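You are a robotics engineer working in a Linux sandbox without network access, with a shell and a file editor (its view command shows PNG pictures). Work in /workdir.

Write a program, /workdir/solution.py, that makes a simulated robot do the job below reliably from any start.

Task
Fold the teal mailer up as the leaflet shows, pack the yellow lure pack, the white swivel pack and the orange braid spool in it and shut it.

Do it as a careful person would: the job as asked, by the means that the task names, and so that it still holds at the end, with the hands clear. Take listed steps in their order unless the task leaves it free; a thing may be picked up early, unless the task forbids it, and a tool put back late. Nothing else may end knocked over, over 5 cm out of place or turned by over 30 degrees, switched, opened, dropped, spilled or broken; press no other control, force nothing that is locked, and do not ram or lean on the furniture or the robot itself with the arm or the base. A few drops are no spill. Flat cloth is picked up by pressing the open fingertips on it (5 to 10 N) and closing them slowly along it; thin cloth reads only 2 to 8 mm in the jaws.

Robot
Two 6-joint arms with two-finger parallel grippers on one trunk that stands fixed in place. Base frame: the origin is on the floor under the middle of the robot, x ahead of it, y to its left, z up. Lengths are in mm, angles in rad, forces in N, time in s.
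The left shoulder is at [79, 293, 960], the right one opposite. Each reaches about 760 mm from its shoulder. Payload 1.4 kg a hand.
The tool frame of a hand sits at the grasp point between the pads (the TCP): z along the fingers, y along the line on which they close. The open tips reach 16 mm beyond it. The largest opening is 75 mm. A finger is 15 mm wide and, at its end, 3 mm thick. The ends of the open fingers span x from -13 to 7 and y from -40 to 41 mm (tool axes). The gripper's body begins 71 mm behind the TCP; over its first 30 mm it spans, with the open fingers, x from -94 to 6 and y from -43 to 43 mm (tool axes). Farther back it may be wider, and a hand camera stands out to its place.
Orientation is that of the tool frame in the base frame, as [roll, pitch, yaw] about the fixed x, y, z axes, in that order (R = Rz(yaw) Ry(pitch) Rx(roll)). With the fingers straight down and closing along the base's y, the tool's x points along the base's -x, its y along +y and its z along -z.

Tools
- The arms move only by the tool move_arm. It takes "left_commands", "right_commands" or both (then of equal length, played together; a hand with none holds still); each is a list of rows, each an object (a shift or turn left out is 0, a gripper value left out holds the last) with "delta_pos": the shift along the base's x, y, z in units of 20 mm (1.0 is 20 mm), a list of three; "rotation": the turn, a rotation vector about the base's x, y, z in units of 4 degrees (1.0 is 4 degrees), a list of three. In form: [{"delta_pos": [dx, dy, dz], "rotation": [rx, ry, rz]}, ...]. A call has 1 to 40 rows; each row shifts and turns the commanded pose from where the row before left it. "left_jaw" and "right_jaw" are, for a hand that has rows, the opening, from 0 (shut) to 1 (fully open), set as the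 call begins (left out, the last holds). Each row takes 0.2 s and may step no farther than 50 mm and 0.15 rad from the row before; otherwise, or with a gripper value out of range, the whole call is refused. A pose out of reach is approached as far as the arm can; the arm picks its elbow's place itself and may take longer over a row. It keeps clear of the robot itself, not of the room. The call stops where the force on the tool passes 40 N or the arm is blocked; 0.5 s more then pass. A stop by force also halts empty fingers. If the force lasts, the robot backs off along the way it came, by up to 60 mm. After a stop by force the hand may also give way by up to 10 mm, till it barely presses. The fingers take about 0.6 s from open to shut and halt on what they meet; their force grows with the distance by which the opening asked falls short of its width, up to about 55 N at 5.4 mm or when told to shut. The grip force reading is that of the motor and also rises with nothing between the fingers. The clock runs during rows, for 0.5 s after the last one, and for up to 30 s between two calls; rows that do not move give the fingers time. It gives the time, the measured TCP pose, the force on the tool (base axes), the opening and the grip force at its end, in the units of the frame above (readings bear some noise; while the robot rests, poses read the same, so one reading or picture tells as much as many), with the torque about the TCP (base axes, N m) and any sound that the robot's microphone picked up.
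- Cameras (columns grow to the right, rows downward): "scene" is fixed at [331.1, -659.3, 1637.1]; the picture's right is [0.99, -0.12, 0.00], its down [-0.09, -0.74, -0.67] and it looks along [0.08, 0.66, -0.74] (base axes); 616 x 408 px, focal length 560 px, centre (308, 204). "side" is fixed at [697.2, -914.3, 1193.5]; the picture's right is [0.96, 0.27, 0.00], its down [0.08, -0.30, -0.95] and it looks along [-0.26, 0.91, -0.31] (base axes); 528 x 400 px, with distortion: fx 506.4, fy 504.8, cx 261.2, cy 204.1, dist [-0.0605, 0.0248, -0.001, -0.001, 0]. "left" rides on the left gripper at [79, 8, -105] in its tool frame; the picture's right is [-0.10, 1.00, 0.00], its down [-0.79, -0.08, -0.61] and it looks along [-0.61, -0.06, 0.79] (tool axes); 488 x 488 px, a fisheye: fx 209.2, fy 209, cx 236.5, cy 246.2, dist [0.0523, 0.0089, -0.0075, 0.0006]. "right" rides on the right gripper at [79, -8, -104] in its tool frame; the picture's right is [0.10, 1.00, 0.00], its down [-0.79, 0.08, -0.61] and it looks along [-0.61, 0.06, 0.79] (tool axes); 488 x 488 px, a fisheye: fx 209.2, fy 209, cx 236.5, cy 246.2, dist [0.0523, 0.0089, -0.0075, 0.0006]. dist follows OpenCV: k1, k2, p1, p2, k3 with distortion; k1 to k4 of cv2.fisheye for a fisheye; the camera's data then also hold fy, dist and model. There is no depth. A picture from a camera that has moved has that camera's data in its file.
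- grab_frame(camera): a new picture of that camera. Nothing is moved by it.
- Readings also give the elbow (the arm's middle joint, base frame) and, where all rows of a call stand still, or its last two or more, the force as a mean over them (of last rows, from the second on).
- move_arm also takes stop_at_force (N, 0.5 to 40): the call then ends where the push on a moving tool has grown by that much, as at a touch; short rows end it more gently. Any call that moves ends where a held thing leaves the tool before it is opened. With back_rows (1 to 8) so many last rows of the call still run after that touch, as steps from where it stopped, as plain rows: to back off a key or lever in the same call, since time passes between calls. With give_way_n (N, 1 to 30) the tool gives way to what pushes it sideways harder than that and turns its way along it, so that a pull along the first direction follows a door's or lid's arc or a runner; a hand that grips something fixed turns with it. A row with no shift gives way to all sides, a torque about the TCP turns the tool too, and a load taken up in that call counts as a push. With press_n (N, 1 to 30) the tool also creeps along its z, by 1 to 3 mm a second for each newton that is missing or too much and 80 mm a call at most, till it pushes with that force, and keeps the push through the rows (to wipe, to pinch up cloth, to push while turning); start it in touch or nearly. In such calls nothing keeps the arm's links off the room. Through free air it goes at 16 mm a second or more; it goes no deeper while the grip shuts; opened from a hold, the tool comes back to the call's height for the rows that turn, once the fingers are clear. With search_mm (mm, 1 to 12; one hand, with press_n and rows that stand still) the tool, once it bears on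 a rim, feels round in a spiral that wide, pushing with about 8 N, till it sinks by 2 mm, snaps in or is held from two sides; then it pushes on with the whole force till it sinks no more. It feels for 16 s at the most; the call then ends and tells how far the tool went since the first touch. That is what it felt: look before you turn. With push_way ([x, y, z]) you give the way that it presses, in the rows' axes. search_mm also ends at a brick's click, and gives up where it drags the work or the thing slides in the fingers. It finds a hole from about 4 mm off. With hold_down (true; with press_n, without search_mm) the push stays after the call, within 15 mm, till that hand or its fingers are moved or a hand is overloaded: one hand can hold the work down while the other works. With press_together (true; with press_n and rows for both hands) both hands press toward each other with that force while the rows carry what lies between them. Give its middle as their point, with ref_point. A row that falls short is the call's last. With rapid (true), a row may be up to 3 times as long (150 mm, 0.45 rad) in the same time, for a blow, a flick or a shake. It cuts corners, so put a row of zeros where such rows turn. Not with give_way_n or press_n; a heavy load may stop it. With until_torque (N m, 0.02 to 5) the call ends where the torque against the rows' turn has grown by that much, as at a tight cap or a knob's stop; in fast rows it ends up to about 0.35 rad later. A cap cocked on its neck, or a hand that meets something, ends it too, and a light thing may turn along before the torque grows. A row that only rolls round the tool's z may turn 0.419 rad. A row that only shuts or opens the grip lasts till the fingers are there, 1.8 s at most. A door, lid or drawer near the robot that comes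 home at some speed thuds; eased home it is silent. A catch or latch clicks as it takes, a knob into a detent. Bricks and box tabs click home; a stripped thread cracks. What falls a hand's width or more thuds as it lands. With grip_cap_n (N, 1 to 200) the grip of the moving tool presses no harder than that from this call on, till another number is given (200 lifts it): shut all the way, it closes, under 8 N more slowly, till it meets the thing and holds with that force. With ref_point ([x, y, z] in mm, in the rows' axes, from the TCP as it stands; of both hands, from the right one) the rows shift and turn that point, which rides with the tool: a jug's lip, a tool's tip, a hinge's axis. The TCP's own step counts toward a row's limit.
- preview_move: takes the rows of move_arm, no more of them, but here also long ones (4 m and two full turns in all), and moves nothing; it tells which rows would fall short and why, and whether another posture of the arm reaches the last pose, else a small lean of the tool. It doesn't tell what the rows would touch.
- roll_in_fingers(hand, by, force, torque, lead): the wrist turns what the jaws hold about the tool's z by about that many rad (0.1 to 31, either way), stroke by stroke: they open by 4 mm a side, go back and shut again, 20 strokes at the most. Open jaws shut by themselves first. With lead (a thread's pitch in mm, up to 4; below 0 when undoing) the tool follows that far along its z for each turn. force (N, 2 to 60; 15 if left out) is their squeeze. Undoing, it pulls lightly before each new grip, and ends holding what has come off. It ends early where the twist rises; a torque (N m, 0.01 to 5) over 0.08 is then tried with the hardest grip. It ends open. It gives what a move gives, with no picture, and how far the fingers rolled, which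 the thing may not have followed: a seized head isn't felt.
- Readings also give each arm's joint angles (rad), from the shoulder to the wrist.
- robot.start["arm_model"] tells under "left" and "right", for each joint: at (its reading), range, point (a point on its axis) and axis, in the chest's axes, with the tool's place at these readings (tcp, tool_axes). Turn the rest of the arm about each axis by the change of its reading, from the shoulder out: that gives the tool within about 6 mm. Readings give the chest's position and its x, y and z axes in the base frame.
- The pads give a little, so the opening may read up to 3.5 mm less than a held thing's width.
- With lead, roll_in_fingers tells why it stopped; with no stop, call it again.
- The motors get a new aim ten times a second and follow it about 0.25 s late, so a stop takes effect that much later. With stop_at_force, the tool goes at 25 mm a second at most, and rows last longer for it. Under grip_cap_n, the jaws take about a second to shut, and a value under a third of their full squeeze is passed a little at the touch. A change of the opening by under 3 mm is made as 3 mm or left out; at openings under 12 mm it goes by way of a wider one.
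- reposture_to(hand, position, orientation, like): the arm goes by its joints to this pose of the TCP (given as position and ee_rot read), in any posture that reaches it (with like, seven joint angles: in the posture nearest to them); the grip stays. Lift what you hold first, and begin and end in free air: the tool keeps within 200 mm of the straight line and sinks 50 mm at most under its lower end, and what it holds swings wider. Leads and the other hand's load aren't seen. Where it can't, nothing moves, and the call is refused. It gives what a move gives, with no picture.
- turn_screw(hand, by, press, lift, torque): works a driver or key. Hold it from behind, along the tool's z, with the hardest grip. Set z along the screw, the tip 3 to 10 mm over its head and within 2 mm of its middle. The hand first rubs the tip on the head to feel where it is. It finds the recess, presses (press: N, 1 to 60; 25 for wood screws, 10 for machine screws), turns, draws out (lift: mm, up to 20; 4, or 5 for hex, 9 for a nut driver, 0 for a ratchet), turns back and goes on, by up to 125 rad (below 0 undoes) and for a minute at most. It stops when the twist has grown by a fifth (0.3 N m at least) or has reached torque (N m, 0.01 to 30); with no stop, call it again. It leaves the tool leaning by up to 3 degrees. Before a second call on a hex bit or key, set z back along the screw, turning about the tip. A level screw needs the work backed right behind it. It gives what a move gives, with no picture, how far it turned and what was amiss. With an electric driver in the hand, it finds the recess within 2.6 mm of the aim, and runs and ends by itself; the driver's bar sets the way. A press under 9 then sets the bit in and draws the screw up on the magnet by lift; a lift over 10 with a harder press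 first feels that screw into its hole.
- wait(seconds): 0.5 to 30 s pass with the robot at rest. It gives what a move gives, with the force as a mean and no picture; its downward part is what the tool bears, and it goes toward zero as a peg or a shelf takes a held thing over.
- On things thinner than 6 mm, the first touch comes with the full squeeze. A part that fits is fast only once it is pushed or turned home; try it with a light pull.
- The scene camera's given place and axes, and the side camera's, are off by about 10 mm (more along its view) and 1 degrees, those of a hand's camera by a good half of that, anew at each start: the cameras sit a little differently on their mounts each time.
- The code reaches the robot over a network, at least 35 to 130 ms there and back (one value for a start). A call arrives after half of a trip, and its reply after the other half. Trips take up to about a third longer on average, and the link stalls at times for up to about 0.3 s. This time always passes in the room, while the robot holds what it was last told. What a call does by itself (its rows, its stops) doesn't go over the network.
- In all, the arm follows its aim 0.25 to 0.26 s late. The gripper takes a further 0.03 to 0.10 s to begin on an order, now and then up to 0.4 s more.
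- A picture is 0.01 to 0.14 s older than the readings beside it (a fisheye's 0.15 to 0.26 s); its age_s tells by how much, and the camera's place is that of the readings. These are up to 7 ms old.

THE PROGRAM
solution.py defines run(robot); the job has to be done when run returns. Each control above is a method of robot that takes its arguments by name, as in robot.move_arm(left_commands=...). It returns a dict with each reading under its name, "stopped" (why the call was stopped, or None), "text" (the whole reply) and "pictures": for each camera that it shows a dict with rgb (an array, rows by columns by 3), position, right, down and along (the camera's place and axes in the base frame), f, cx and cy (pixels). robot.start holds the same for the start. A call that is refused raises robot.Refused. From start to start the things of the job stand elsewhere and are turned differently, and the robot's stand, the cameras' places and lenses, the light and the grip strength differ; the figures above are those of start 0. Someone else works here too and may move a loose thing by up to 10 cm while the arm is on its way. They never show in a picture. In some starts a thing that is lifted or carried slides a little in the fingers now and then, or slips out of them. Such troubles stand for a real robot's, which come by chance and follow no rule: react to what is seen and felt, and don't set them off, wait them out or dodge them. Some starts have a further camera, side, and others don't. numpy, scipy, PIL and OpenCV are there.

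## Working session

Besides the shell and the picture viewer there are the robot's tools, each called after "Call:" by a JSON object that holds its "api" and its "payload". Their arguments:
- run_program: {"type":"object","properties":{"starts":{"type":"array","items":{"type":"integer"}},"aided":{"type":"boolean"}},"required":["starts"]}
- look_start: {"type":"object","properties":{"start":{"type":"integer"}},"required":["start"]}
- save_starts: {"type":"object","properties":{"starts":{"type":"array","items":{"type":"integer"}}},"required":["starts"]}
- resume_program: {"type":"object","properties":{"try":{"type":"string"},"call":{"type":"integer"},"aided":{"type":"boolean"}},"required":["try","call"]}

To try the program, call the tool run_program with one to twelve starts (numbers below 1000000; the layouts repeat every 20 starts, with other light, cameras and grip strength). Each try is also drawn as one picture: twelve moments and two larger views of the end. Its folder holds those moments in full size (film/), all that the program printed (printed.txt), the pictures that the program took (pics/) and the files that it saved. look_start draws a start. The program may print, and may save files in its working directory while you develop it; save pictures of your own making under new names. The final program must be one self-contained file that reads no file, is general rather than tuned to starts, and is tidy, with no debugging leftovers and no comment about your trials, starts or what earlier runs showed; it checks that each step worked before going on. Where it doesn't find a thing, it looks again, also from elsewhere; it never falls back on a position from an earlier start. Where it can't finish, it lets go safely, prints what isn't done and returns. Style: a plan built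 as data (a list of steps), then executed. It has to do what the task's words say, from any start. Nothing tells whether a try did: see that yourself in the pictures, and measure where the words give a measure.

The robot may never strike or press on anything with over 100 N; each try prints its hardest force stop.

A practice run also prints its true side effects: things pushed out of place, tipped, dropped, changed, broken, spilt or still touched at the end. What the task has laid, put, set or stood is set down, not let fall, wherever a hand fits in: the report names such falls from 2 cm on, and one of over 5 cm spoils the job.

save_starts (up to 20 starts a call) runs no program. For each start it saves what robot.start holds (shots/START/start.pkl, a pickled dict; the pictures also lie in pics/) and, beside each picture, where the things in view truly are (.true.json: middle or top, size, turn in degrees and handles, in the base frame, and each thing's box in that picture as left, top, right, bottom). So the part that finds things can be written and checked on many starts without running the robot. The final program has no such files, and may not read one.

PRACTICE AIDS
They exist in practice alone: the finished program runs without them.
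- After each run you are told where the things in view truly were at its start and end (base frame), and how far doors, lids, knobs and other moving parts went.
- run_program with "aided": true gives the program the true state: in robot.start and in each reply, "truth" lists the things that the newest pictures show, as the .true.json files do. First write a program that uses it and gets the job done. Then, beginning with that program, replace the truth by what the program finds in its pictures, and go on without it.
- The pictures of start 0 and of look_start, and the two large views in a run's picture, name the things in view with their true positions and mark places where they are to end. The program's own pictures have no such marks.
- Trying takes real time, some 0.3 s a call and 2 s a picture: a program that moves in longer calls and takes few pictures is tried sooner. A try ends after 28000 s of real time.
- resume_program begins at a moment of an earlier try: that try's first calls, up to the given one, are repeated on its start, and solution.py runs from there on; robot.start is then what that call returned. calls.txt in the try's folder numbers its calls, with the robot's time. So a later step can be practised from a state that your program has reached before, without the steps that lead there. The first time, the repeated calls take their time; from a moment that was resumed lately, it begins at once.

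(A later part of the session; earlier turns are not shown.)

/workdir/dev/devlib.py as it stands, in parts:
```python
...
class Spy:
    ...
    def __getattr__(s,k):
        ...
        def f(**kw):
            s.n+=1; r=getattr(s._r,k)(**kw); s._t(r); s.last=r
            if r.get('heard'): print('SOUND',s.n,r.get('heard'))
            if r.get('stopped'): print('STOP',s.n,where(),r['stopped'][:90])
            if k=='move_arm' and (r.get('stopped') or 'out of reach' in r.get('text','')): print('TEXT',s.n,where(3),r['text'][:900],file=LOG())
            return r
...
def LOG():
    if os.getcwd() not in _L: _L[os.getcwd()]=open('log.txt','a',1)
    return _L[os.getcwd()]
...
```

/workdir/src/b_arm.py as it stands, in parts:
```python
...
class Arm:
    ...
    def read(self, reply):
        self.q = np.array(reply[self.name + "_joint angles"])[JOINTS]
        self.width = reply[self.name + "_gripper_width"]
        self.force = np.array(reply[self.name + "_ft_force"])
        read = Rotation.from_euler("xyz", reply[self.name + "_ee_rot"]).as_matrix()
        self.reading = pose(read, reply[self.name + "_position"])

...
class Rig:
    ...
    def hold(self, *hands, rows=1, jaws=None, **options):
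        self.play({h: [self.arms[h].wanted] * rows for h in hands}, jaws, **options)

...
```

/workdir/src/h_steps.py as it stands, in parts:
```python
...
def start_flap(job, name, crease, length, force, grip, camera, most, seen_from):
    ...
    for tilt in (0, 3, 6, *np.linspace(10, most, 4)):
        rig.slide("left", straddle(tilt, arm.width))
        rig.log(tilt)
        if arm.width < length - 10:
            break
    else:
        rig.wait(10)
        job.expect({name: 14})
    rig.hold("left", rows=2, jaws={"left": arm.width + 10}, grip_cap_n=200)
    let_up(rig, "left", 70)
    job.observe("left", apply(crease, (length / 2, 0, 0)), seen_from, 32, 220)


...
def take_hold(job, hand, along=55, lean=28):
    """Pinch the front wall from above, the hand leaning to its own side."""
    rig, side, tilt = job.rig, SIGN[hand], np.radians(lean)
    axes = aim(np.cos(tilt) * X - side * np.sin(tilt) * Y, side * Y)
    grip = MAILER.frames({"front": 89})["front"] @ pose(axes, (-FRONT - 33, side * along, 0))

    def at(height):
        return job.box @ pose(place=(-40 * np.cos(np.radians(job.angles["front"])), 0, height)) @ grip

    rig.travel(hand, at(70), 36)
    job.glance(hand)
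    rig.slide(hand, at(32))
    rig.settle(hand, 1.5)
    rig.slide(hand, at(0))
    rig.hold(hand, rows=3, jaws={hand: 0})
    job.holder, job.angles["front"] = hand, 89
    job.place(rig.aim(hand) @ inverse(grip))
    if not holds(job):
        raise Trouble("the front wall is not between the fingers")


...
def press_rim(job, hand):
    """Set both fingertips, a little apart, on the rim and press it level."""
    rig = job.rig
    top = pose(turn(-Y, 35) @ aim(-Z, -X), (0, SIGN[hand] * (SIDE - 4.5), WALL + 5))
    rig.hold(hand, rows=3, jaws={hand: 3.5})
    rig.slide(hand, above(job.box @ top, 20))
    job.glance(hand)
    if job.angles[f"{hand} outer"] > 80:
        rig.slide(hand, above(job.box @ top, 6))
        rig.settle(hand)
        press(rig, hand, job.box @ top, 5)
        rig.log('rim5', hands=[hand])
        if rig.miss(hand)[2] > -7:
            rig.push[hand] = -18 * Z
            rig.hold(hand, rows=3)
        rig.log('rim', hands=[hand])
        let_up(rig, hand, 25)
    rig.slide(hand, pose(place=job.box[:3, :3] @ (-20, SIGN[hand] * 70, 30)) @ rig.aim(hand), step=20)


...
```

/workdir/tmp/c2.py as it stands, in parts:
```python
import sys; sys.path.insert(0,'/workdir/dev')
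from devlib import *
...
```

```bash
cd /workdir; python - <<'E'
import sys,re; sys.path.insert(0,'/workdir/dev'); from sub import sub
sub('h_steps.py','"""Set both fingertips, a little apart, on the rim and press it level."""','"""Set the shut fingertips on the rim and press it level."""')
sub('h_steps.py','(SIDE - 4.5), WALL + 5))','(SIDE - 3.5), WALL + 5))')
sub('h_steps.py','jaws={hand: 3.5})','jaws={hand: 0})')
sub('h_steps.py','rig.hold("left", rows=2, jaws={"left": arm.width + 10}, grip_cap_n=200)','rig.hold("left", jaws={"left": arm.width + 4}, grip_cap_n=200)')
s=open('dev/devlib.py').read()
s=s.replace("if r.get('stopped'): print('STOP'","if r.get('stopped') and 'left the tool' not in r['stopped']: print('STOP'")
s=s.replace("if r.get('heard'): print('SOUND',s.n,r.get('heard'))","if r.get('heard'): print('SOUND',s.n,r.get('heard'),file=LOG() if r['heard']=='click, click' else None)")
s=s.replace("if k=='move_arm' and (r.get('stopped') or","if k=='move_arm' and (r.get('stopped') and 'left the tool' not in r['stopped'] or")
open('dev/devlib.py','w').write(s)
E
grep -n "heard" dev/devlib.py
```

```text
17:            if r.get('heard'): print('SOUND',s.n,r.get('heard'),file=LOG() if r['heard']=='click, click' else None)
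```

Call:
{"api": "run_program", "payload": {"starts": [160,161,166,169,170,172,174,175,177,178], "aided": true}}

```text
start 160: the program ran to its end; ended at 1639 s after 1025 calls; force stops 0; side effects: none; picture: runs/086_start160/film.png
truly, at the start (base frame, mm): teal mailer middle [350.0, 191.0, 741.0], turned -94.0 degrees; yellow lure pack middle [512.0, -195.0, 762.0], turned -100.0 degrees; teal mailer inside top [353.0, 191.0, 743.0], turned -94.0 degrees; white swivel pack middle [372.0, -181.0, 761.0], turned -100.0 degrees; orange braid spool middle [448.0, -164.0, 761.0], turned -100.0 degrees; teal mailer front wall middle [267.0, 197.0, 741.0], turned to 0.0 degrees (shut 90.0, open 0.0); teal mailer right front ear middle [260.0, 84.0, 741.0], turned to -0.0 degrees (shut 90.0, open 0.0); teal mailer right outer wall middle [341.0, 69.0, 741.0], turned to -0.0 degrees (shut 90.0, open 0.0); teal mailer right wall top middle [338.0, 37.0, 741.0], turned to 0.0 degrees (shut 90.0, open 0.0); teal mailer back wall middle [432.0, 185.0, 741.0], turned to -0.0 degrees (shut 90.0, open 0.0); teal mailer right back ear middle [423.0, 72.0, 741.0], turned to 0.0 degrees (shut 90.0, open 0.0); teal mailer right inner wall middle [336.0, 5.0, 741.0], turned to 0.0 degrees (shut 90.0, open 0.0); order board middle [445.0, -183.0, 746.0], turned -100.0 degrees; teal mailer left front ear middle [276.0, 311.0, 741.0], turned to -0.0 degrees (shut 90.0, open 0.0); teal mailer left outer wall middle [358.0, 313.0, 741.0], turned to -0.0 degrees (shut 90.0, open 0.0); teal mailer left back ear middle [439.0, 299.0, 741.0], turned to 0.0 degrees (shut 90.0, open 0.0)
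truly, at the end (base frame, mm): teal mailer middle [431.0, 62.0, 741.0], turned -179.0 degrees; yellow lure pack middle [425.0, 28.0, 753.0], turned -179.0 degrees; teal mailer inside top [431.0, 58.0, 743.0], turned -179.0 degrees; white swivel pack middle [394.0, 76.0, 752.0], turned -179.0 degrees; orange braid spool middle [462.0, 77.0, 752.0], turned 169.0 degrees; order board middle [445.0, -183.0, 746.0], turned -100.0 degrees; teal mailer front wall middle [430.0, 117.0, 770.0], turned to 89.1 degrees (shut 90.0, open 0.0); teal mailer right front ear middle [340.0, 91.0, 769.0], turned to 89.5 degrees (shut 90.0, open 0.0); teal mailer tuck flap middle [430.0, 114.0, 769.0], turned to 88.3 degrees (shut 90.0, open 0.0); teal mailer right wall top middle [341.0, 60.0, 800.0], turned to 85.9 degrees (shut 90.0, open 0.0); teal mailer right back ear middle [341.0, 31.0, 769.0], turned to 89.5 degrees (shut 90.0, open 0.0); teal mailer back wall middle [432.0, 9.0, 771.0], turned to 91.3 degrees (shut 90.0, open 0.0); teal mailer right lid wing middle [350.0, 60.0, 776.0], turned to 92.4 degrees (shut 90.0, open 0.0); teal mailer right outer wall middle [337.0, 60.0, 771.0], turned to 89.5 degrees (shut 90.0, open 0.0); teal mailer right inner wall middle [344.0, 60.0, 772.0], turned to 93.4 degrees (shut 90.0, open 0.0); teal mailer lid middle [431.0, 62.0, 797.0], turned to 91.2 degrees (shut 90.0, open 0.0)
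truly, parts that move: teal mailer front wall turns from 90 (shut) to 0 (open) degrees: 0 at the start, 0 to 137.5 on the way, 89.1 at the end; teal mailer right front ear turns from 90 (shut) to 0 (open) degrees: -0 at the start, -5.5 to 133.5 on the way, 89.5 at the end; teal mailer right outer wall turns from 90 (shut) to 0 (open) degrees: -0 at the start, -0.5 to 90.4 on the way, 89.5 at the end; teal mailer right wall top turns from 90 (shut) to 0 (open) degrees: 0 at the start, 0 to 89.2 on the way, 85.9 at the end; teal mailer back wall turns from 90 (shut) to 0 (open) degrees: -0 at the start, -0.2 to 154.7 on the way, 91.3 at the end; teal mailer right back ear turns from 90 (shut) to 0 (open) degrees: 0 at the start, -58.3 to 129.6 on the way, 89.5 at the end; teal mailer right inner wall turns from 90 (shut) to 0 (open) degrees: 0 at the start, 0 to 104.3 on the way, 93.4 at the end; teal mailer left front ear turns from 90 (shut) to 0 (open) degrees: -0 at the start, -5.5 to 143.2 on the way, 89.5 at the end
[338.  193.  741.4] -3.61 {'left': (16, 0.88, 1.77), 'right': (16, 0.97, 2.25)}
0:111   | 1:180   | 2:205  f11 | Not yet done: bend the tuck's edge up.
3:256  t12 | 4:321  b92 l-7 lbe-32 rbe-32 | 5:369  f82 | 6:409  f89 b84 lfe85 | 7:425  lbe76 | 8:456  rfe79 | 9:472  b77 rbe76 | 10:535  b88 rfe90 rbe89 ro90 rr87 ri92 | 11:630  lfe90 lbe90 lo90 lr80 li99 | 12:699   | 13:745   | 14:792   | 15:792   | 16:824  t61 | 17:850  rw93 | Not yet done: fold the left wing in.
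18:926  l-1 lw99 | 19:959  l38 | 20:1019  l91 t88 | 1022 s

start 161: the program ran to its end; ended at 1581 s after 996 calls; force stops 0; side effects: none; picture: runs/086_start161/film.png
truly, at the start (base frame, mm): teal mailer middle [378.0, 196.0, 741.0], turned -65.0 degrees; yellow lure pack middle [463.0, -159.0, 762.0], turned -68.0 degrees; teal mailer inside top [382.0, 198.0, 743.0], turned -65.0 degrees; white swivel pack middle [337.0, -221.0, 761.0], turned -68.0 degrees; orange braid spool middle [392.0, -166.0, 761.0], turned -68.0 degrees; order board middle [400.0, -185.0, 746.0], turned -68.0 degrees; teal mailer front wall middle [303.0, 161.0, 741.0], turned to 0.0 degrees (shut 90.0, open 0.0); teal mailer right front ear middle [353.0, 58.0, 741.0], turned to -0.0 degrees (shut 90.0, open 0.0); teal mailer right outer wall middle [430.0, 85.0, 741.0], turned to -0.0 degrees (shut 90.0, open 0.0); teal mailer right wall top middle [444.0, 56.0, 741.0], turned to 0.0 degrees (shut 90.0, open 0.0); teal mailer right inner wall middle [458.0, 27.0, 741.0], turned to 0.0 degrees (shut 90.0, open 0.0); teal mailer left front ear middle [256.0, 264.0, 741.0], turned to -0.0 degrees (shut 90.0, open 0.0); teal mailer back wall middle [454.0, 231.0, 741.0], turned to -0.0 degrees (shut 90.0, open 0.0); teal mailer right back ear middle [500.0, 128.0, 741.0], turned to 0.0 degrees (shut 90.0, open 0.0); teal mailer left outer wall middle [326.0, 307.0, 741.0], turned to -0.0 degrees (shut 90.0, open 0.0); teal mailer left wall top middle [313.0, 336.0, 741.0], turned to 0.0 degrees (shut 90.0, open 0.0)
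truly, at the end (base frame, mm): teal mailer middle [427.0, 88.0, 741.0], turned -175.0 degrees; yellow lure pack middle [421.0, 54.0, 753.0], turned -175.0 degrees; teal mailer inside top [427.0, 85.0, 743.0], turned -175.0 degrees; white swivel pack middle [389.0, 100.0, 752.0], turned -175.0 degrees; orange braid spool middle [457.0, 105.0, 752.0], turned -157.0 degrees; order board middle [400.0, -185.0, 746.0], turned -68.0 degrees; teal mailer front wall middle [422.0, 143.0, 770.0], turned to 89.2 degrees (shut 90.0, open 0.0); teal mailer tuck flap middle [423.0, 140.0, 769.0], turned to 88.3 degrees (shut 90.0, open 0.0); teal mailer right front ear middle [334.0, 112.0, 769.0], turned to 89.5 degrees (shut 90.0, open 0.0); teal mailer right wall top middle [337.0, 81.0, 800.0], turned to 82.5 degrees (shut 90.0, open 0.0); teal mailer right lid wing middle [348.0, 81.0, 776.0], turned to 98.6 degrees (shut 90.0, open 0.0); teal mailer right inner wall middle [341.0, 81.0, 772.0], turned to 96.7 degrees (shut 90.0, open 0.0); teal mailer right outer wall middle [334.0, 81.0, 771.0], turned to 89.6 degrees (shut 90.0, open 0.0); teal mailer lid middle [427.0, 88.0, 797.0], turned to 91.2 degrees (shut 90.0, open 0.0); teal mailer right back ear middle [339.0, 52.0, 769.0], turned to 89.5 degrees (shut 90.0, open 0.0); teal mailer left front ear middle [514.0, 126.0, 769.0], turned to 89.5 degrees (shut 90.0, open 0.0)
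truly, parts that move: teal mailer front wall turns from 90 (shut) to 0 (open) degrees: 0 at the start, 0 to 138.8 on the way, 89.2 at the end; teal mailer right front ear turns from 90 (shut) to 0 (open) degrees: -0 at the start, -8.2 to 134.9 on the way, 89.5 at the end; teal mailer right outer wall turns from 90 (shut) to 0 (open) degrees: -0 at the start, -0.2 to 90.4 on the way, 89.6 at the end; teal mailer right wall top turns from 90 (shut) to 0 (open) degrees: 0 at the start, -0.1 to 95.9 on the way, 82.5 at the end; teal mailer right inner wall turns from 90 (shut) to 0 (open) degrees: 0 at the start, 0 to 110.2 on the way, 96.7 at the end; teal mailer left front ear turns from 90 (shut) to 0 (open) degrees: -0 at the start, -8.2 to 141.6 on the way, 89.5 at the end; teal mailer back wall turns from 90 (shut) to 0 (open) degrees: -0 at the start, -0 to 159.2 on the way, 91.3 at the end; teal mailer right back ear turns from 90 (shut) to 0 (open) degrees: 0 at the start, -72.7 to 131.2 on the way, 89.5 at the end
[379.  191.1 741.4] 23.67 {'left': (16, 0.97, 1.47), 'right': (16, 1.59, 4.36)}
0:111   | 1:179   | 2:202  f11 | 3:228  t13 | 4:296  b95 l-11 lbe-41 rbe-41 | 5:345  f83 b90 | 6:384  f89 lfe84 | 7:401  b85 lbe78 | 8:437  rfe80 | 9:456  b79 rbe78 | 10:523  b88 rfe90 rbe90 ro90 rr83 ri96 | 11:609  lfe90 lbe90 lo90 lr90 li89 | 12:674   | 13:721   | 14:768   | 15:768   | 16:802  t61 | Not yet done: fold the right wing in.
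17:857  rw99 | 18:904  l-2 lw95 | 19:937  l38 | 20:990  l91 t88 | 1005 s

start 166: the program ran to its end; ended at 1636 s after 1019 calls; force stops 0; side effects: none; picture: runs/086_start166/film.png
truly, at the start (base frame, mm): teal mailer middle [366.0, 112.0, 741.0], turned -84.0 degrees; yellow lure pack middle [487.0, -172.0, 762.0], turned -80.0 degrees; teal mailer inside top [370.0, 113.0, 743.0], turned -84.0 degrees; white swivel pack middle [351.0, -207.0, 761.0], turned -80.0 degrees; orange braid spool middle [416.0, -165.0, 761.0], turned -80.0 degrees; order board middle [420.0, -184.0, 746.0], turned -80.0 degrees; teal mailer front wall middle [284.0, 103.0, 741.0], turned to 0.0 degrees (shut 90.0, open 0.0); teal mailer right inner wall middle [387.0, -73.0, 741.0], turned to 0.0 degrees (shut 90.0, open 0.0); teal mailer right front ear middle [298.0, -10.0, 741.0], turned to -0.0 degrees (shut 90.0, open 0.0); teal mailer right outer wall middle [380.0, -9.0, 741.0], turned to -0.0 degrees (shut 90.0, open 0.0); teal mailer right wall top middle [384.0, -42.0, 741.0], turned to 0.0 degrees (shut 90.0, open 0.0); teal mailer back wall middle [449.0, 122.0, 741.0], turned to -0.0 degrees (shut 90.0, open 0.0); teal mailer left front ear middle [272.0, 216.0, 741.0], turned to -0.0 degrees (shut 90.0, open 0.0); teal mailer right back ear middle [460.0, 9.0, 741.0], turned to 0.0 degrees (shut 90.0, open 0.0); teal mailer left outer wall middle [353.0, 234.0, 741.0], turned to -0.0 degrees (shut 90.0, open 0.0); teal mailer left wall top middle [349.0, 266.0, 741.0], turned to 0.0 degrees (shut 90.0, open 0.0)
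truly, at the end (base frame, mm): teal mailer middle [417.0, 87.0, 741.0], turned -179.0 degrees; yellow lure pack middle [410.0, 53.0, 753.0], turned -179.0 degrees; teal mailer inside top [417.0, 83.0, 743.0], turned -179.0 degrees; white swivel pack middle [381.0, 99.0, 752.0], turned -179.0 degrees; orange braid spool middle [449.0, 100.0, 752.0], turned -164.0 degrees; order board middle [420.0, -184.0, 746.0], turned -80.0 degrees; teal mailer front wall middle [415.0, 141.0, 770.0], turned to 89.1 degrees (shut 90.0, open 0.0); teal mailer right front ear middle [326.0, 115.0, 769.0], turned to 89.5 degrees (shut 90.0, open 0.0); teal mailer tuck flap middle [415.0, 138.0, 769.0], turned to 88.4 degrees (shut 90.0, open 0.0); teal mailer right wall top middle [326.0, 85.0, 799.0], turned to 91.8 degrees (shut 90.0, open 0.0); teal mailer right lid wing middle [336.0, 84.0, 776.0], turned to 93.7 degrees (shut 90.0, open 0.0); teal mailer right outer wall middle [323.0, 85.0, 771.0], turned to 89.5 degrees (shut 90.0, open 0.0); teal mailer right inner wall middle [330.0, 85.0, 771.0], turned to 87.5 degrees (shut 90.0, open 0.0); teal mailer lid middle [417.0, 87.0, 797.0], turned to 91.2 degrees (shut 90.0, open 0.0); teal mailer right back ear middle [327.0, 55.0, 769.0], turned to 89.5 degrees (shut 90.0, open 0.0); teal mailer left front ear middle [506.0, 120.0, 769.0], turned to 89.5 degrees (shut 90.0, open 0.0)
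truly, parts that move: teal mailer front wall turns from 90 (shut) to 0 (open) degrees: 0 at the start, 0 to 140.8 on the way, 89.1 at the end; teal mailer right inner wall turns from 90 (shut) to 0 (open) degrees: 0 at the start, 0 to 103.1 on the way, 87.5 at the end; teal mailer right front ear turns from 90 (shut) to 0 (open) degrees: -0 at the start, -12.3 to 138.5 on the way, 89.5 at the end; teal mailer right outer wall turns from 90 (shut) to 0 (open) degrees: -0 at the start, -0.6 to 90.4 on the way, 89.5 at the end; teal mailer right wall top turns from 90 (shut) to 0 (open) degrees: 0 at the start, 0 to 94 on the way, 91.8 at the end; teal mailer back wall turns from 90 (shut) to 0 (open) degrees: -0 at the start, -0.1 to 158.3 on the way, 91.3 at the end; teal mailer left front ear turns from 90 (shut) to 0 (open) degrees: -0 at the start, -12.3 to 143.1 on the way, 89.5 at the end; teal mailer right back ear turns from 90 (shut) to 0 (open) degrees: 0 at the start, -69.9 to 130.6 on the way, 89.5 at the end
[372.  111.9 741.4] 6.59 {'left': (16, 0.93, 2.49), 'right': (16, 1.07, 2.37)}
0:111   | 1:190   | 2:215  f8 | 3:241  t13 | 4:307  b95 l-10 lbe-40 rbe-40 | 5:359  f84 b90 | 6:400  f89 lfe84 | 7:417  b85 lbe79 | 8:452  rfe82 | 9:471  b81 rbe77 | 10:537  b88 rfe90 rbe90 ro90 rr93 ri86 | 11:628  lfe90 lbe90 lo90 lr92 li87 | 12:697   | 13:743   | Trouble trying to pack the orange braid spool: the orange braid spool is not between the fingers.
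14:819   | 15:819   | 16:853  t60 | 17:879  rw94 | 18:922  l-2 lw93 | 19:955  l38 | 20:1013  l91 t88 | 1023 s

start 169: the program ran to its end; ended at 1554 s after 994 calls; force stops 0; side effects: none; picture: runs/086_start169/film.png
truly, at the start (base frame, mm): teal mailer middle [339.0, 125.0, 741.0], turned -93.0 degrees; yellow lure pack middle [477.0, -197.0, 762.0], turned -101.0 degrees; teal mailer inside top [343.0, 124.0, 743.0], turned -93.0 degrees; white swivel pack middle [338.0, -179.0, 761.0], turned -101.0 degrees; orange braid spool middle [414.0, -164.0, 761.0], turned -101.0 degrees; order board middle [410.0, -183.0, 746.0], turned -101.0 degrees; teal mailer right front ear middle [252.0, 15.0, 741.0], turned to -0.0 degrees (shut 90.0, open 0.0); teal mailer front wall middle [256.0, 129.0, 741.0], turned to 0.0 degrees (shut 90.0, open 0.0); teal mailer right outer wall middle [333.0, 2.0, 741.0], turned to -0.0 degrees (shut 90.0, open 0.0); teal mailer right wall top middle [331.0, -30.0, 741.0], turned to 0.0 degrees (shut 90.0, open 0.0); teal mailer right inner wall middle [330.0, -62.0, 741.0], turned to 0.0 degrees (shut 90.0, open 0.0); teal mailer right back ear middle [415.0, 7.0, 741.0], turned to 0.0 degrees (shut 90.0, open 0.0); teal mailer back wall middle [422.0, 121.0, 741.0], turned to -0.0 degrees (shut 90.0, open 0.0); teal mailer left front ear middle [263.0, 242.0, 741.0], turned to -0.0 degrees (shut 90.0, open 0.0); teal mailer left outer wall middle [345.0, 247.0, 741.0], turned to -0.0 degrees (shut 90.0, open 0.0); teal mailer left wall top middle [347.0, 279.0, 741.0], turned to 0.0 degrees (shut 90.0, open 0.0)
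truly, at the end (base frame, mm): teal mailer middle [431.0, 80.0, 741.0], turned -177.0 degrees; yellow lure pack middle [423.0, 46.0, 753.0], turned -177.0 degrees; teal mailer inside top [431.0, 76.0, 743.0], turned -177.0 degrees; white swivel pack middle [396.0, 93.0, 752.0], turned -178.0 degrees; orange braid spool middle [463.0, 93.0, 752.0], turned 168.0 degrees; order board middle [410.0, -183.0, 746.0], turned -101.0 degrees; teal mailer front wall middle [429.0, 135.0, 770.0], turned to 89.1 degrees (shut 90.0, open 0.0); teal mailer tuck flap middle [429.0, 132.0, 772.0], turned to 89.7 degrees (shut 90.0, open 0.0); teal mailer right front ear middle [340.0, 107.0, 770.0], turned to 89.5 degrees (shut 90.0, open 0.0); teal mailer right wall top middle [341.0, 76.0, 800.0], turned to 81.7 degrees (shut 90.0, open 0.0); teal mailer right lid wing middle [351.0, 77.0, 777.0], turned to 94.6 degrees (shut 90.0, open 0.0); teal mailer right inner wall middle [345.0, 76.0, 772.0], turned to 97.5 degrees (shut 90.0, open 0.0); teal mailer right outer wall middle [338.0, 76.0, 771.0], turned to 89.6 degrees (shut 90.0, open 0.0); teal mailer lid middle [431.0, 80.0, 798.0], turned to 89.9 degrees (shut 90.0, open 0.0); teal mailer left front ear middle [520.0, 115.0, 770.0], turned to 89.5 degrees (shut 90.0, open 0.0); teal mailer right back ear middle [342.0, 47.0, 769.0], turned to 89.5 degrees (shut 90.0, open 0.0)
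truly, parts that move: teal mailer right front ear turns from 90 (shut) to 0 (open) degrees: -0 at the start, -10.6 to 136.3 on the way, 89.5 at the end; teal mailer front wall turns from 90 (shut) to 0 (open) degrees: 0 at the start, 0 to 139.9 on the way, 89.1 at the end; teal mailer right outer wall turns from 90 (shut) to 0 (open) degrees: -0 at the start, -0.9 to 90.4 on the way, 89.6 at the end; teal mailer right wall top turns from 90 (shut) to 0 (open) degrees: 0 at the start, -0.1 to 96.7 on the way, 81.7 at the end; teal mailer right inner wall turns from 90 (shut) to 0 (open) degrees: 0 at the start, 0 to 101 on the way, 97.5 at the end; teal mailer right back ear turns from 90 (shut) to 0 (open) degrees: 0 at the start, -69.4 to 132.2 on the way, 89.5 at the end; teal mailer back wall turns from 90 (shut) to 0 (open) degrees: -0 at the start, -0.1 to 158.2 on the way, 91.3 at the end; teal mailer left front ear turns from 90 (shut) to 0 (open) degrees: -0 at the start, -10.6 to 143.7 on the way, 89.5 at the end
[331.2 128.  741.4] -2.9 {'left': (15, 0.92, 2.57), 'right': (16, 0.93, 2.57)}
0:108   | 1:197   | 2:223  f16 | 3:249  t14 | 4:319  b95 l-10 lbe-39 rbe-39 | 5:372  f83 b90 | 6:414  f89 b85 lfe85 | 7:431  lbe77 | 8:463  rfe81 | 9:481  b80 rbe78 | 10:546  b88 rfe90 rbe90 ro90 rr81 ri99 | 11:633  lfe90 lbe90 lo90 lr88 li91 | 12:701   | 13:748   | 14:795   | 15:795   | 16:829  t61 | 17:856  rw95 | 18:903  l-2 lw92 | 19:936  l38 | 20:988  l90 t90 | 976 s

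start 170: the program ran to its end; ended at 1562 s after 995 calls; force stops 0; side effects: none; picture: runs/086_start170/film.png
truly, at the start (base frame, mm): teal mailer middle [323.0, 122.0, 741.0], turned -105.0 degrees; yellow lure pack middle [469.0, -171.0, 762.0], turned -83.0 degrees; teal mailer inside top [327.0, 121.0, 743.0], turned -105.0 degrees; white swivel pack middle [331.0, -198.0, 761.0], turned -83.0 degrees; orange braid spool middle [399.0, -159.0, 761.0], turned -83.0 degrees; order board middle [402.0, -179.0, 746.0], turned -83.0 degrees; teal mailer right inner wall middle [275.0, -58.0, 741.0], turned to 0.0 degrees (shut 90.0, open 0.0); teal mailer front wall middle [243.0, 143.0, 741.0], turned to -0.0 degrees (shut 90.0, open 0.0); teal mailer right wall top middle [283.0, -27.0, 741.0], turned to 0.0 degrees (shut 90.0, open 0.0); teal mailer right front ear middle [215.0, 33.0, 741.0], turned to -0.0 degrees (shut 90.0, open 0.0); teal mailer right back ear middle [373.0, -9.0, 741.0], turned to 0.0 degrees (shut 90.0, open 0.0); teal mailer right outer wall middle [292.0, 4.0, 741.0], turned to -0.0 degrees (shut 90.0, open 0.0); teal mailer right lid wing middle [456.0, -20.0, 741.0], turned to 0.0 degrees (shut 90.0, open 0.0); teal mailer back wall middle [404.0, 101.0, 741.0], turned to -0.0 degrees (shut 90.0, open 0.0); teal mailer left front ear middle [273.0, 253.0, 741.0], turned to -0.0 degrees (shut 90.0, open 0.0); teal mailer left outer wall middle [355.0, 241.0, 741.0], turned to -0.0 degrees (shut 90.0, open 0.0)
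truly, at the end (base frame, mm): teal mailer middle [422.0, 71.0, 741.0], turned -179.0 degrees; yellow lure pack middle [413.0, 38.0, 753.0], turned -179.0 degrees; teal mailer inside top [422.0, 67.0, 743.0], turned -179.0 degrees; white swivel pack middle [383.0, 85.0, 752.0], turned -177.0 degrees; orange braid spool middle [451.0, 89.0, 752.0], turned -171.0 degrees; order board middle [402.0, -179.0, 746.0], turned -83.0 degrees; teal mailer front wall middle [420.0, 126.0, 770.0], turned to 89.1 degrees (shut 90.0, open 0.0); teal mailer right front ear middle [331.0, 100.0, 770.0], turned to 89.5 degrees (shut 90.0, open 0.0); teal mailer tuck flap middle [420.0, 123.0, 771.0], turned to 89.2 degrees (shut 90.0, open 0.0); teal mailer right wall top middle [331.0, 69.0, 800.0], turned to 89.2 degrees (shut 90.0, open 0.0); teal mailer right lid wing middle [341.0, 69.0, 777.0], turned to 93.8 degrees (shut 90.0, open 0.0); teal mailer right outer wall middle [328.0, 69.0, 771.0], turned to 89.5 degrees (shut 90.0, open 0.0); teal mailer right inner wall middle [335.0, 69.0, 771.0], turned to 90.1 degrees (shut 90.0, open 0.0); teal mailer lid middle [422.0, 71.0, 798.0], turned to 90.4 degrees (shut 90.0, open 0.0); teal mailer right back ear middle [332.0, 39.0, 769.0], turned to 89.5 degrees (shut 90.0, open 0.0); teal mailer back wall middle [423.0, 18.0, 771.0], turned to 91.3 degrees (shut 90.0, open 0.0)
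truly, parts that move: teal mailer right inner wall turns from 90 (shut) to 0 (open) degrees: 0 at the start, 0 to 103.9 on the way, 90.1 at the end; teal mailer front wall turns from 90 (shut) to 0 (open) degrees: -0 at the start, -0 to 137.9 on the way, 89.1 at the end; teal mailer right wall top turns from 90 (shut) to 0 (open) degrees: 0 at the start, -0.1 to 92.8 on the way, 89.2 at the end; teal mailer right front ear turns from 90 (shut) to 0 (open) degrees: -0 at the start, -6.3 to 139.1 on the way, 89.5 at the end; teal mailer right back ear turns from 90 (shut) to 0 (open) degrees: 0 at the start, -74.1 to 130.2 on the way, 89.5 at the end; teal mailer right outer wall turns from 90 (shut) to 0 (open) degrees: -0 at the start, -0.8 to 90.4 on the way, 89.5 at the end; teal mailer right lid wing turns from 90 (shut) to 0 (open) degrees: 0 at the start, 0 to 157.9 on the way, 93.8 at the end; teal mailer back wall turns from 90 (shut) to 0 (open) degrees: -0 at the start, -0 to 159.6 on the way, 91.3 at the end
[324.3 124.3 741.4] -14.88 {'left': (16, 0.7, 1.08), 'right': (16, 0.8, 1.79)}
0:111   | 1:201   | 2:227  f15 | 3:251  t13 | 4:322  b96 l-11 t19 lbe-42 rbe-42 | 5:374  f82 b91 | 6:416  f89 b87 lfe86 | 7:433  lbe75 | 8:469  rfe82 | 9:486  rbe77 | 10:552  rfe90 rbe89 ro90 rr90 ri89 | 11:636  lbe90 lo90 lr86 li94 | 12:703   | 13:750   | 14:797   | 15:797   | 16:831  t60 | 17:857  rw94 | 18:903  lw96 | 19:936  b91 l32 | 20:989  l90 t89 | 978 s

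start 172: the program ran to its end; ended at 1573 s after 998 calls; force stops 0; side effects: none; picture: runs/086_start172/film.png
truly, at the start (base frame, mm): teal mailer middle [377.0, 129.0, 741.0], turned -110.0 degrees; yellow lure pack middle [514.0, -192.0, 762.0], turned -99.0 degrees; teal mailer inside top [380.0, 128.0, 743.0], turned -110.0 degrees; white swivel pack middle [374.0, -181.0, 761.0], turned -99.0 degrees; orange braid spool middle [450.0, -162.0, 761.0], turned -99.0 degrees; teal mailer front wall middle [299.0, 158.0, 741.0], turned to 0.0 degrees (shut 90.0, open 0.0); teal mailer right front ear middle [261.0, 51.0, 741.0], turned to -0.0 degrees (shut 90.0, open 0.0); teal mailer right outer wall middle [334.0, 14.0, 741.0], turned to -0.0 degrees (shut 90.0, open 0.0); teal mailer right wall top middle [323.0, -16.0, 741.0], turned to 0.0 degrees (shut 90.0, open 0.0); teal mailer back wall middle [455.0, 101.0, 741.0], turned to -0.0 degrees (shut 90.0, open 0.0); teal mailer right back ear middle [414.0, -5.0, 741.0], turned to 0.0 degrees (shut 90.0, open 0.0); teal mailer right inner wall middle [312.0, -46.0, 741.0], turned to 0.0 degrees (shut 90.0, open 0.0); teal mailer left front ear middle [339.0, 264.0, 741.0], turned to -0.0 degrees (shut 90.0, open 0.0); teal mailer left outer wall middle [419.0, 244.0, 741.0], turned to -0.0 degrees (shut 90.0, open 0.0); teal mailer left back ear middle [492.0, 208.0, 741.0], turned to 0.0 degrees (shut 90.0, open 0.0); teal mailer left wall top middle [430.0, 275.0, 741.0], turned to 0.0 degrees (shut 90.0, open 0.0)
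truly, at the end (base frame, mm): teal mailer middle [436.0, 72.0, 741.0], turned -179.0 degrees; yellow lure pack middle [428.0, 38.0, 753.0], turned -179.0 degrees; teal mailer inside top [436.0, 68.0, 743.0], turned -179.0 degrees; white swivel pack middle [399.0, 85.0, 752.0], turned -179.0 degrees; orange braid spool middle [466.0, 92.0, 752.0], turned 170.0 degrees; order board middle [447.0, -182.0, 746.0], turned -99.0 degrees; teal mailer front wall middle [435.0, 126.0, 770.0], turned to 89.1 degrees (shut 90.0, open 0.0); teal mailer tuck flap middle [435.0, 123.0, 773.0], turned to 90.4 degrees (shut 90.0, open 0.0); teal mailer right front ear middle [345.0, 100.0, 770.0], turned to 89.5 degrees (shut 90.0, open 0.0); teal mailer right wall top middle [346.0, 70.0, 800.0], turned to 87.0 degrees (shut 90.0, open 0.0); teal mailer right lid wing middle [355.0, 70.0, 778.0], turned to 93.9 degrees (shut 90.0, open 0.0); teal mailer right outer wall middle [342.0, 70.0, 771.0], turned to 89.5 degrees (shut 90.0, open 0.0); teal mailer right inner wall middle [350.0, 70.0, 771.0], turned to 92.3 degrees (shut 90.0, open 0.0); teal mailer lid middle [436.0, 72.0, 799.0], turned to 89.2 degrees (shut 90.0, open 0.0); teal mailer right back ear middle [347.0, 40.0, 769.0], turned to 89.5 degrees (shut 90.0, open 0.0); teal mailer back wall middle [437.0, 19.0, 771.0], turned to 91.3 degrees (shut 90.0, open 0.0)
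truly, parts that move: teal mailer front wall turns from 90 (shut) to 0 (open) degrees: 0 at the start, 0 to 138.2 on the way, 89.1 at the end; teal mailer right front ear turns from 90 (shut) to 0 (open) degrees: -0 at the start, -7.1 to 135.9 on the way, 89.5 at the end; teal mailer right outer wall turns from 90 (shut) to 0 (open) degrees: -0 at the start, -0.5 to 90.4 on the way, 89.5 at the end; teal mailer right wall top turns from 90 (shut) to 0 (open) degrees: 0 at the start, -0.1 to 94.8 on the way, 87 at the end; teal mailer back wall turns from 90 (shut) to 0 (open) degrees: -0 at the start, -0 to 157.2 on the way, 91.3 at the end; teal mailer right back ear turns from 90 (shut) to 0 (open) degrees: 0 at the start, -66.1 to 131.5 on the way, 89.5 at the end; teal mailer right inner wall turns from 90 (shut) to 0 (open) degrees: 0 at the start, 0 to 110.5 on the way, 92.3 at the end; teal mailer left front ear turns from 90 (shut) to 0 (open) degrees: -0 at the start, -7.1 to 143.7 on the way, 89.5 at the end
[365.1 131.8 741.4] -19.95 {'left': (16, 1.12, 2.46), 'right': (16, 1.25, 3.08)}
0:111   | 1:201   | 2:227  f16 | 3:253  t13 | 4:323  b94 l-8 lbe-37 rbe-37 | 5:374  f82 b89 | 6:417  f89 b84 lfe85 | 7:436  lbe77 | 8:468  rfe80 | 9:485  b79 rbe78 | 10:558  b88 rfe90 rbe89 ro90 rr88 ri91 | 11:650  lfe90 lbe90 lo90 lr85 li94 | 12:716   | 13:760   | 14:806   | 15:806   | 16:836  t61 | 17:861  rw94 | 18:908  l-2 lw94 | 19:941  l34 | 20:992  l89 t90 | 994 s

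start 174: the program ran to its end; ended at 1511 s after 949 calls; force stops 0; side effects: none; picture: runs/086_start174/film.png
truly, at the start (base frame, mm): teal mailer middle [366.0, 185.0, 741.0], turned -88.0 degrees; yellow lure pack middle [479.0, -177.0, 762.0], turned -90.0 degrees; teal mailer inside top [370.0, 185.0, 743.0], turned -88.0 degrees; white swivel pack middle [339.0, -188.0, 761.0], turned -90.0 degrees; orange braid spool middle [410.0, -158.0, 761.0], turned -90.0 degrees; teal mailer front wall middle [283.0, 182.0, 741.0], turned to 0.0 degrees (shut 90.0, open 0.0); teal mailer right front ear middle [289.0, 68.0, 741.0], turned to -0.0 degrees (shut 90.0, open 0.0); teal mailer right outer wall middle [371.0, 63.0, 741.0], turned to -0.0 degrees (shut 90.0, open 0.0); order board middle [411.0, -178.0, 746.0], turned -90.0 degrees; teal mailer right wall top middle [373.0, 30.0, 741.0], turned to 0.0 degrees (shut 90.0, open 0.0); teal mailer right inner wall middle [374.0, -1.0, 741.0], turned to 0.0 degrees (shut 90.0, open 0.0); teal mailer back wall middle [449.0, 189.0, 741.0], turned to -0.0 degrees (shut 90.0, open 0.0); teal mailer right back ear middle [452.0, 75.0, 741.0], turned to 0.0 degrees (shut 90.0, open 0.0); teal mailer left front ear middle [279.0, 295.0, 741.0], turned to -0.0 degrees (shut 90.0, open 0.0); teal mailer left outer wall middle [361.0, 308.0, 741.0], turned to -0.0 degrees (shut 90.0, open 0.0); teal mailer left wall top middle [359.0, 340.0, 741.0], turned to 0.0 degrees (shut 90.0, open 0.0)
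truly, at the end (base frame, mm): teal mailer middle [427.0, 85.0, 741.0], turned -176.0 degrees; yellow lure pack middle [420.0, 51.0, 753.0], turned -176.0 degrees; teal mailer inside top [427.0, 81.0, 743.0], turned -176.0 degrees; white swivel pack middle [387.0, 98.0, 752.0], turned -177.0 degrees; orange braid spool middle [453.0, 102.0, 752.0], turned 178.0 degrees; order board middle [411.0, -178.0, 746.0], turned -90.0 degrees; teal mailer front wall middle [423.0, 140.0, 770.0], turned to 89.1 degrees (shut 90.0, open 0.0); teal mailer tuck flap middle [423.0, 137.0, 772.0], turned to 90.0 degrees (shut 90.0, open 0.0); teal mailer right front ear middle [335.0, 110.0, 770.0], turned to 89.5 degrees (shut 90.0, open 0.0); teal mailer right wall top middle [337.0, 79.0, 799.0], turned to 90.8 degrees (shut 90.0, open 0.0); teal mailer right lid wing middle [346.0, 80.0, 777.0], turned to 93.9 degrees (shut 90.0, open 0.0); teal mailer right outer wall middle [333.0, 79.0, 771.0], turned to 89.5 degrees (shut 90.0, open 0.0); teal mailer right inner wall middle [341.0, 79.0, 771.0], turned to 88.5 degrees (shut 90.0, open 0.0); teal mailer lid middle [427.0, 85.0, 799.0], turned to 89.6 degrees (shut 90.0, open 0.0); teal mailer right back ear middle [339.0, 49.0, 769.0], turned to 89.5 degrees (shut 90.0, open 0.0); teal mailer back wall middle [430.0, 32.0, 771.0], turned to 91.3 degrees (shut 90.0, open 0.0)
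truly, parts that move: teal mailer front wall turns from 90 (shut) to 0 (open) degrees: 0 at the start, 0 to 136.3 on the way, 89.1 at the end; teal mailer right front ear turns from 90 (shut) to 0 (open) degrees: -0 at the start, -3.3 to 137.2 on the way, 89.5 at the end; teal mailer right outer wall turns from 90 (shut) to 0 (open) degrees: -0 at the start, -1.1 to 90.4 on the way, 89.5 at the end; teal mailer right wall top turns from 90 (shut) to 0 (open) degrees: 0 at the start, 0 to 92.4 on the way, 90.8 at the end; teal mailer right inner wall turns from 90 (shut) to 0 (open) degrees: 0 at the start, 0 to 103.2 on the way, 88.5 at the end; teal mailer back wall turns from 90 (shut) to 0 (open) degrees: -0 at the start, -0 to 158.8 on the way, 91.3 at the end; teal mailer right back ear turns from 90 (shut) to 0 (open) degrees: 0 at the start, -71.3 to 128.8 on the way, 89.5 at the end; teal mailer left front ear turns from 90 (shut) to 0 (open) degrees: -0 at the start, -3.3 to 140.4 on the way, 89.5 at the end
[364.4 178.6 741.4] 1.66 {'left': (16, 1.1, 2.78), 'right': (16, 1.07, 2.89)}
0:111   | 1:180   | 2:206  f16 | 3:232  t11 | 4:302  b95 l-10 lbe-40 rbe-40 | 5:349  f81 b90 | 6:389  f88 b85 lfe83 | 7:406  lbe75 | 8:440  rfe81 | 9:457  b80 rbe76 | 10:521  b88 rfe90 rbe89 ro90 rr92 ri88 | 11:599  lfe90 lbe90 lo90 lr88 li92 | 12:669   | 13:716   | 14:763   | 15:763   | 16:794  t60 | 17:819  rw94 | 18:862  l-2 lw92 | 19:892  l36 | 20:943  l90 t90 | 965 s

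start 175: the program ran to its end; ended at 1734 s after 1064 calls; force stops 0; side effects: none; picture: runs/086_start175/film.png
truly, at the start (base frame, mm): teal mailer middle [356.0, 148.0, 741.0], turned -127.0 degrees; yellow lure pack middle [503.0, -183.0, 762.0], turned -91.0 degrees; teal mailer inside top [359.0, 145.0, 743.0], turned -127.0 degrees; white swivel pack middle [363.0, -191.0, 761.0], turned -91.0 degrees; orange braid spool middle [436.0, -162.0, 761.0], turned -91.0 degrees; order board middle [435.0, -182.0, 746.0], turned -91.0 degrees; teal mailer right front ear middle [222.0, 105.0, 741.0], turned to -0.0 degrees (shut 90.0, open 0.0); teal mailer right outer wall middle [283.0, 49.0, 741.0], turned to -0.0 degrees (shut 90.0, open 0.0); teal mailer right wall top middle [263.0, 24.0, 741.0], turned to 0.0 degrees (shut 90.0, open 0.0); teal mailer front wall middle [290.0, 197.0, 741.0], turned to 0.0 degrees (shut 90.0, open 0.0); teal mailer right inner wall middle [244.0, -2.0, 741.0], turned to 0.0 degrees (shut 90.0, open 0.0); teal mailer right lid wing middle [426.0, -34.0, 741.0], turned to 0.0 degrees (shut 90.0, open 0.0); teal mailer right back ear middle [353.0, 8.0, 741.0], turned to 0.0 degrees (shut 90.0, open 0.0); teal mailer back wall middle [423.0, 98.0, 741.0], turned to -0.0 degrees (shut 90.0, open 0.0); teal mailer left front ear middle [359.0, 287.0, 741.0], turned to -0.0 degrees (shut 90.0, open 0.0); teal mailer left outer wall middle [429.0, 246.0, 741.0], turned to -0.0 degrees (shut 90.0, open 0.0)
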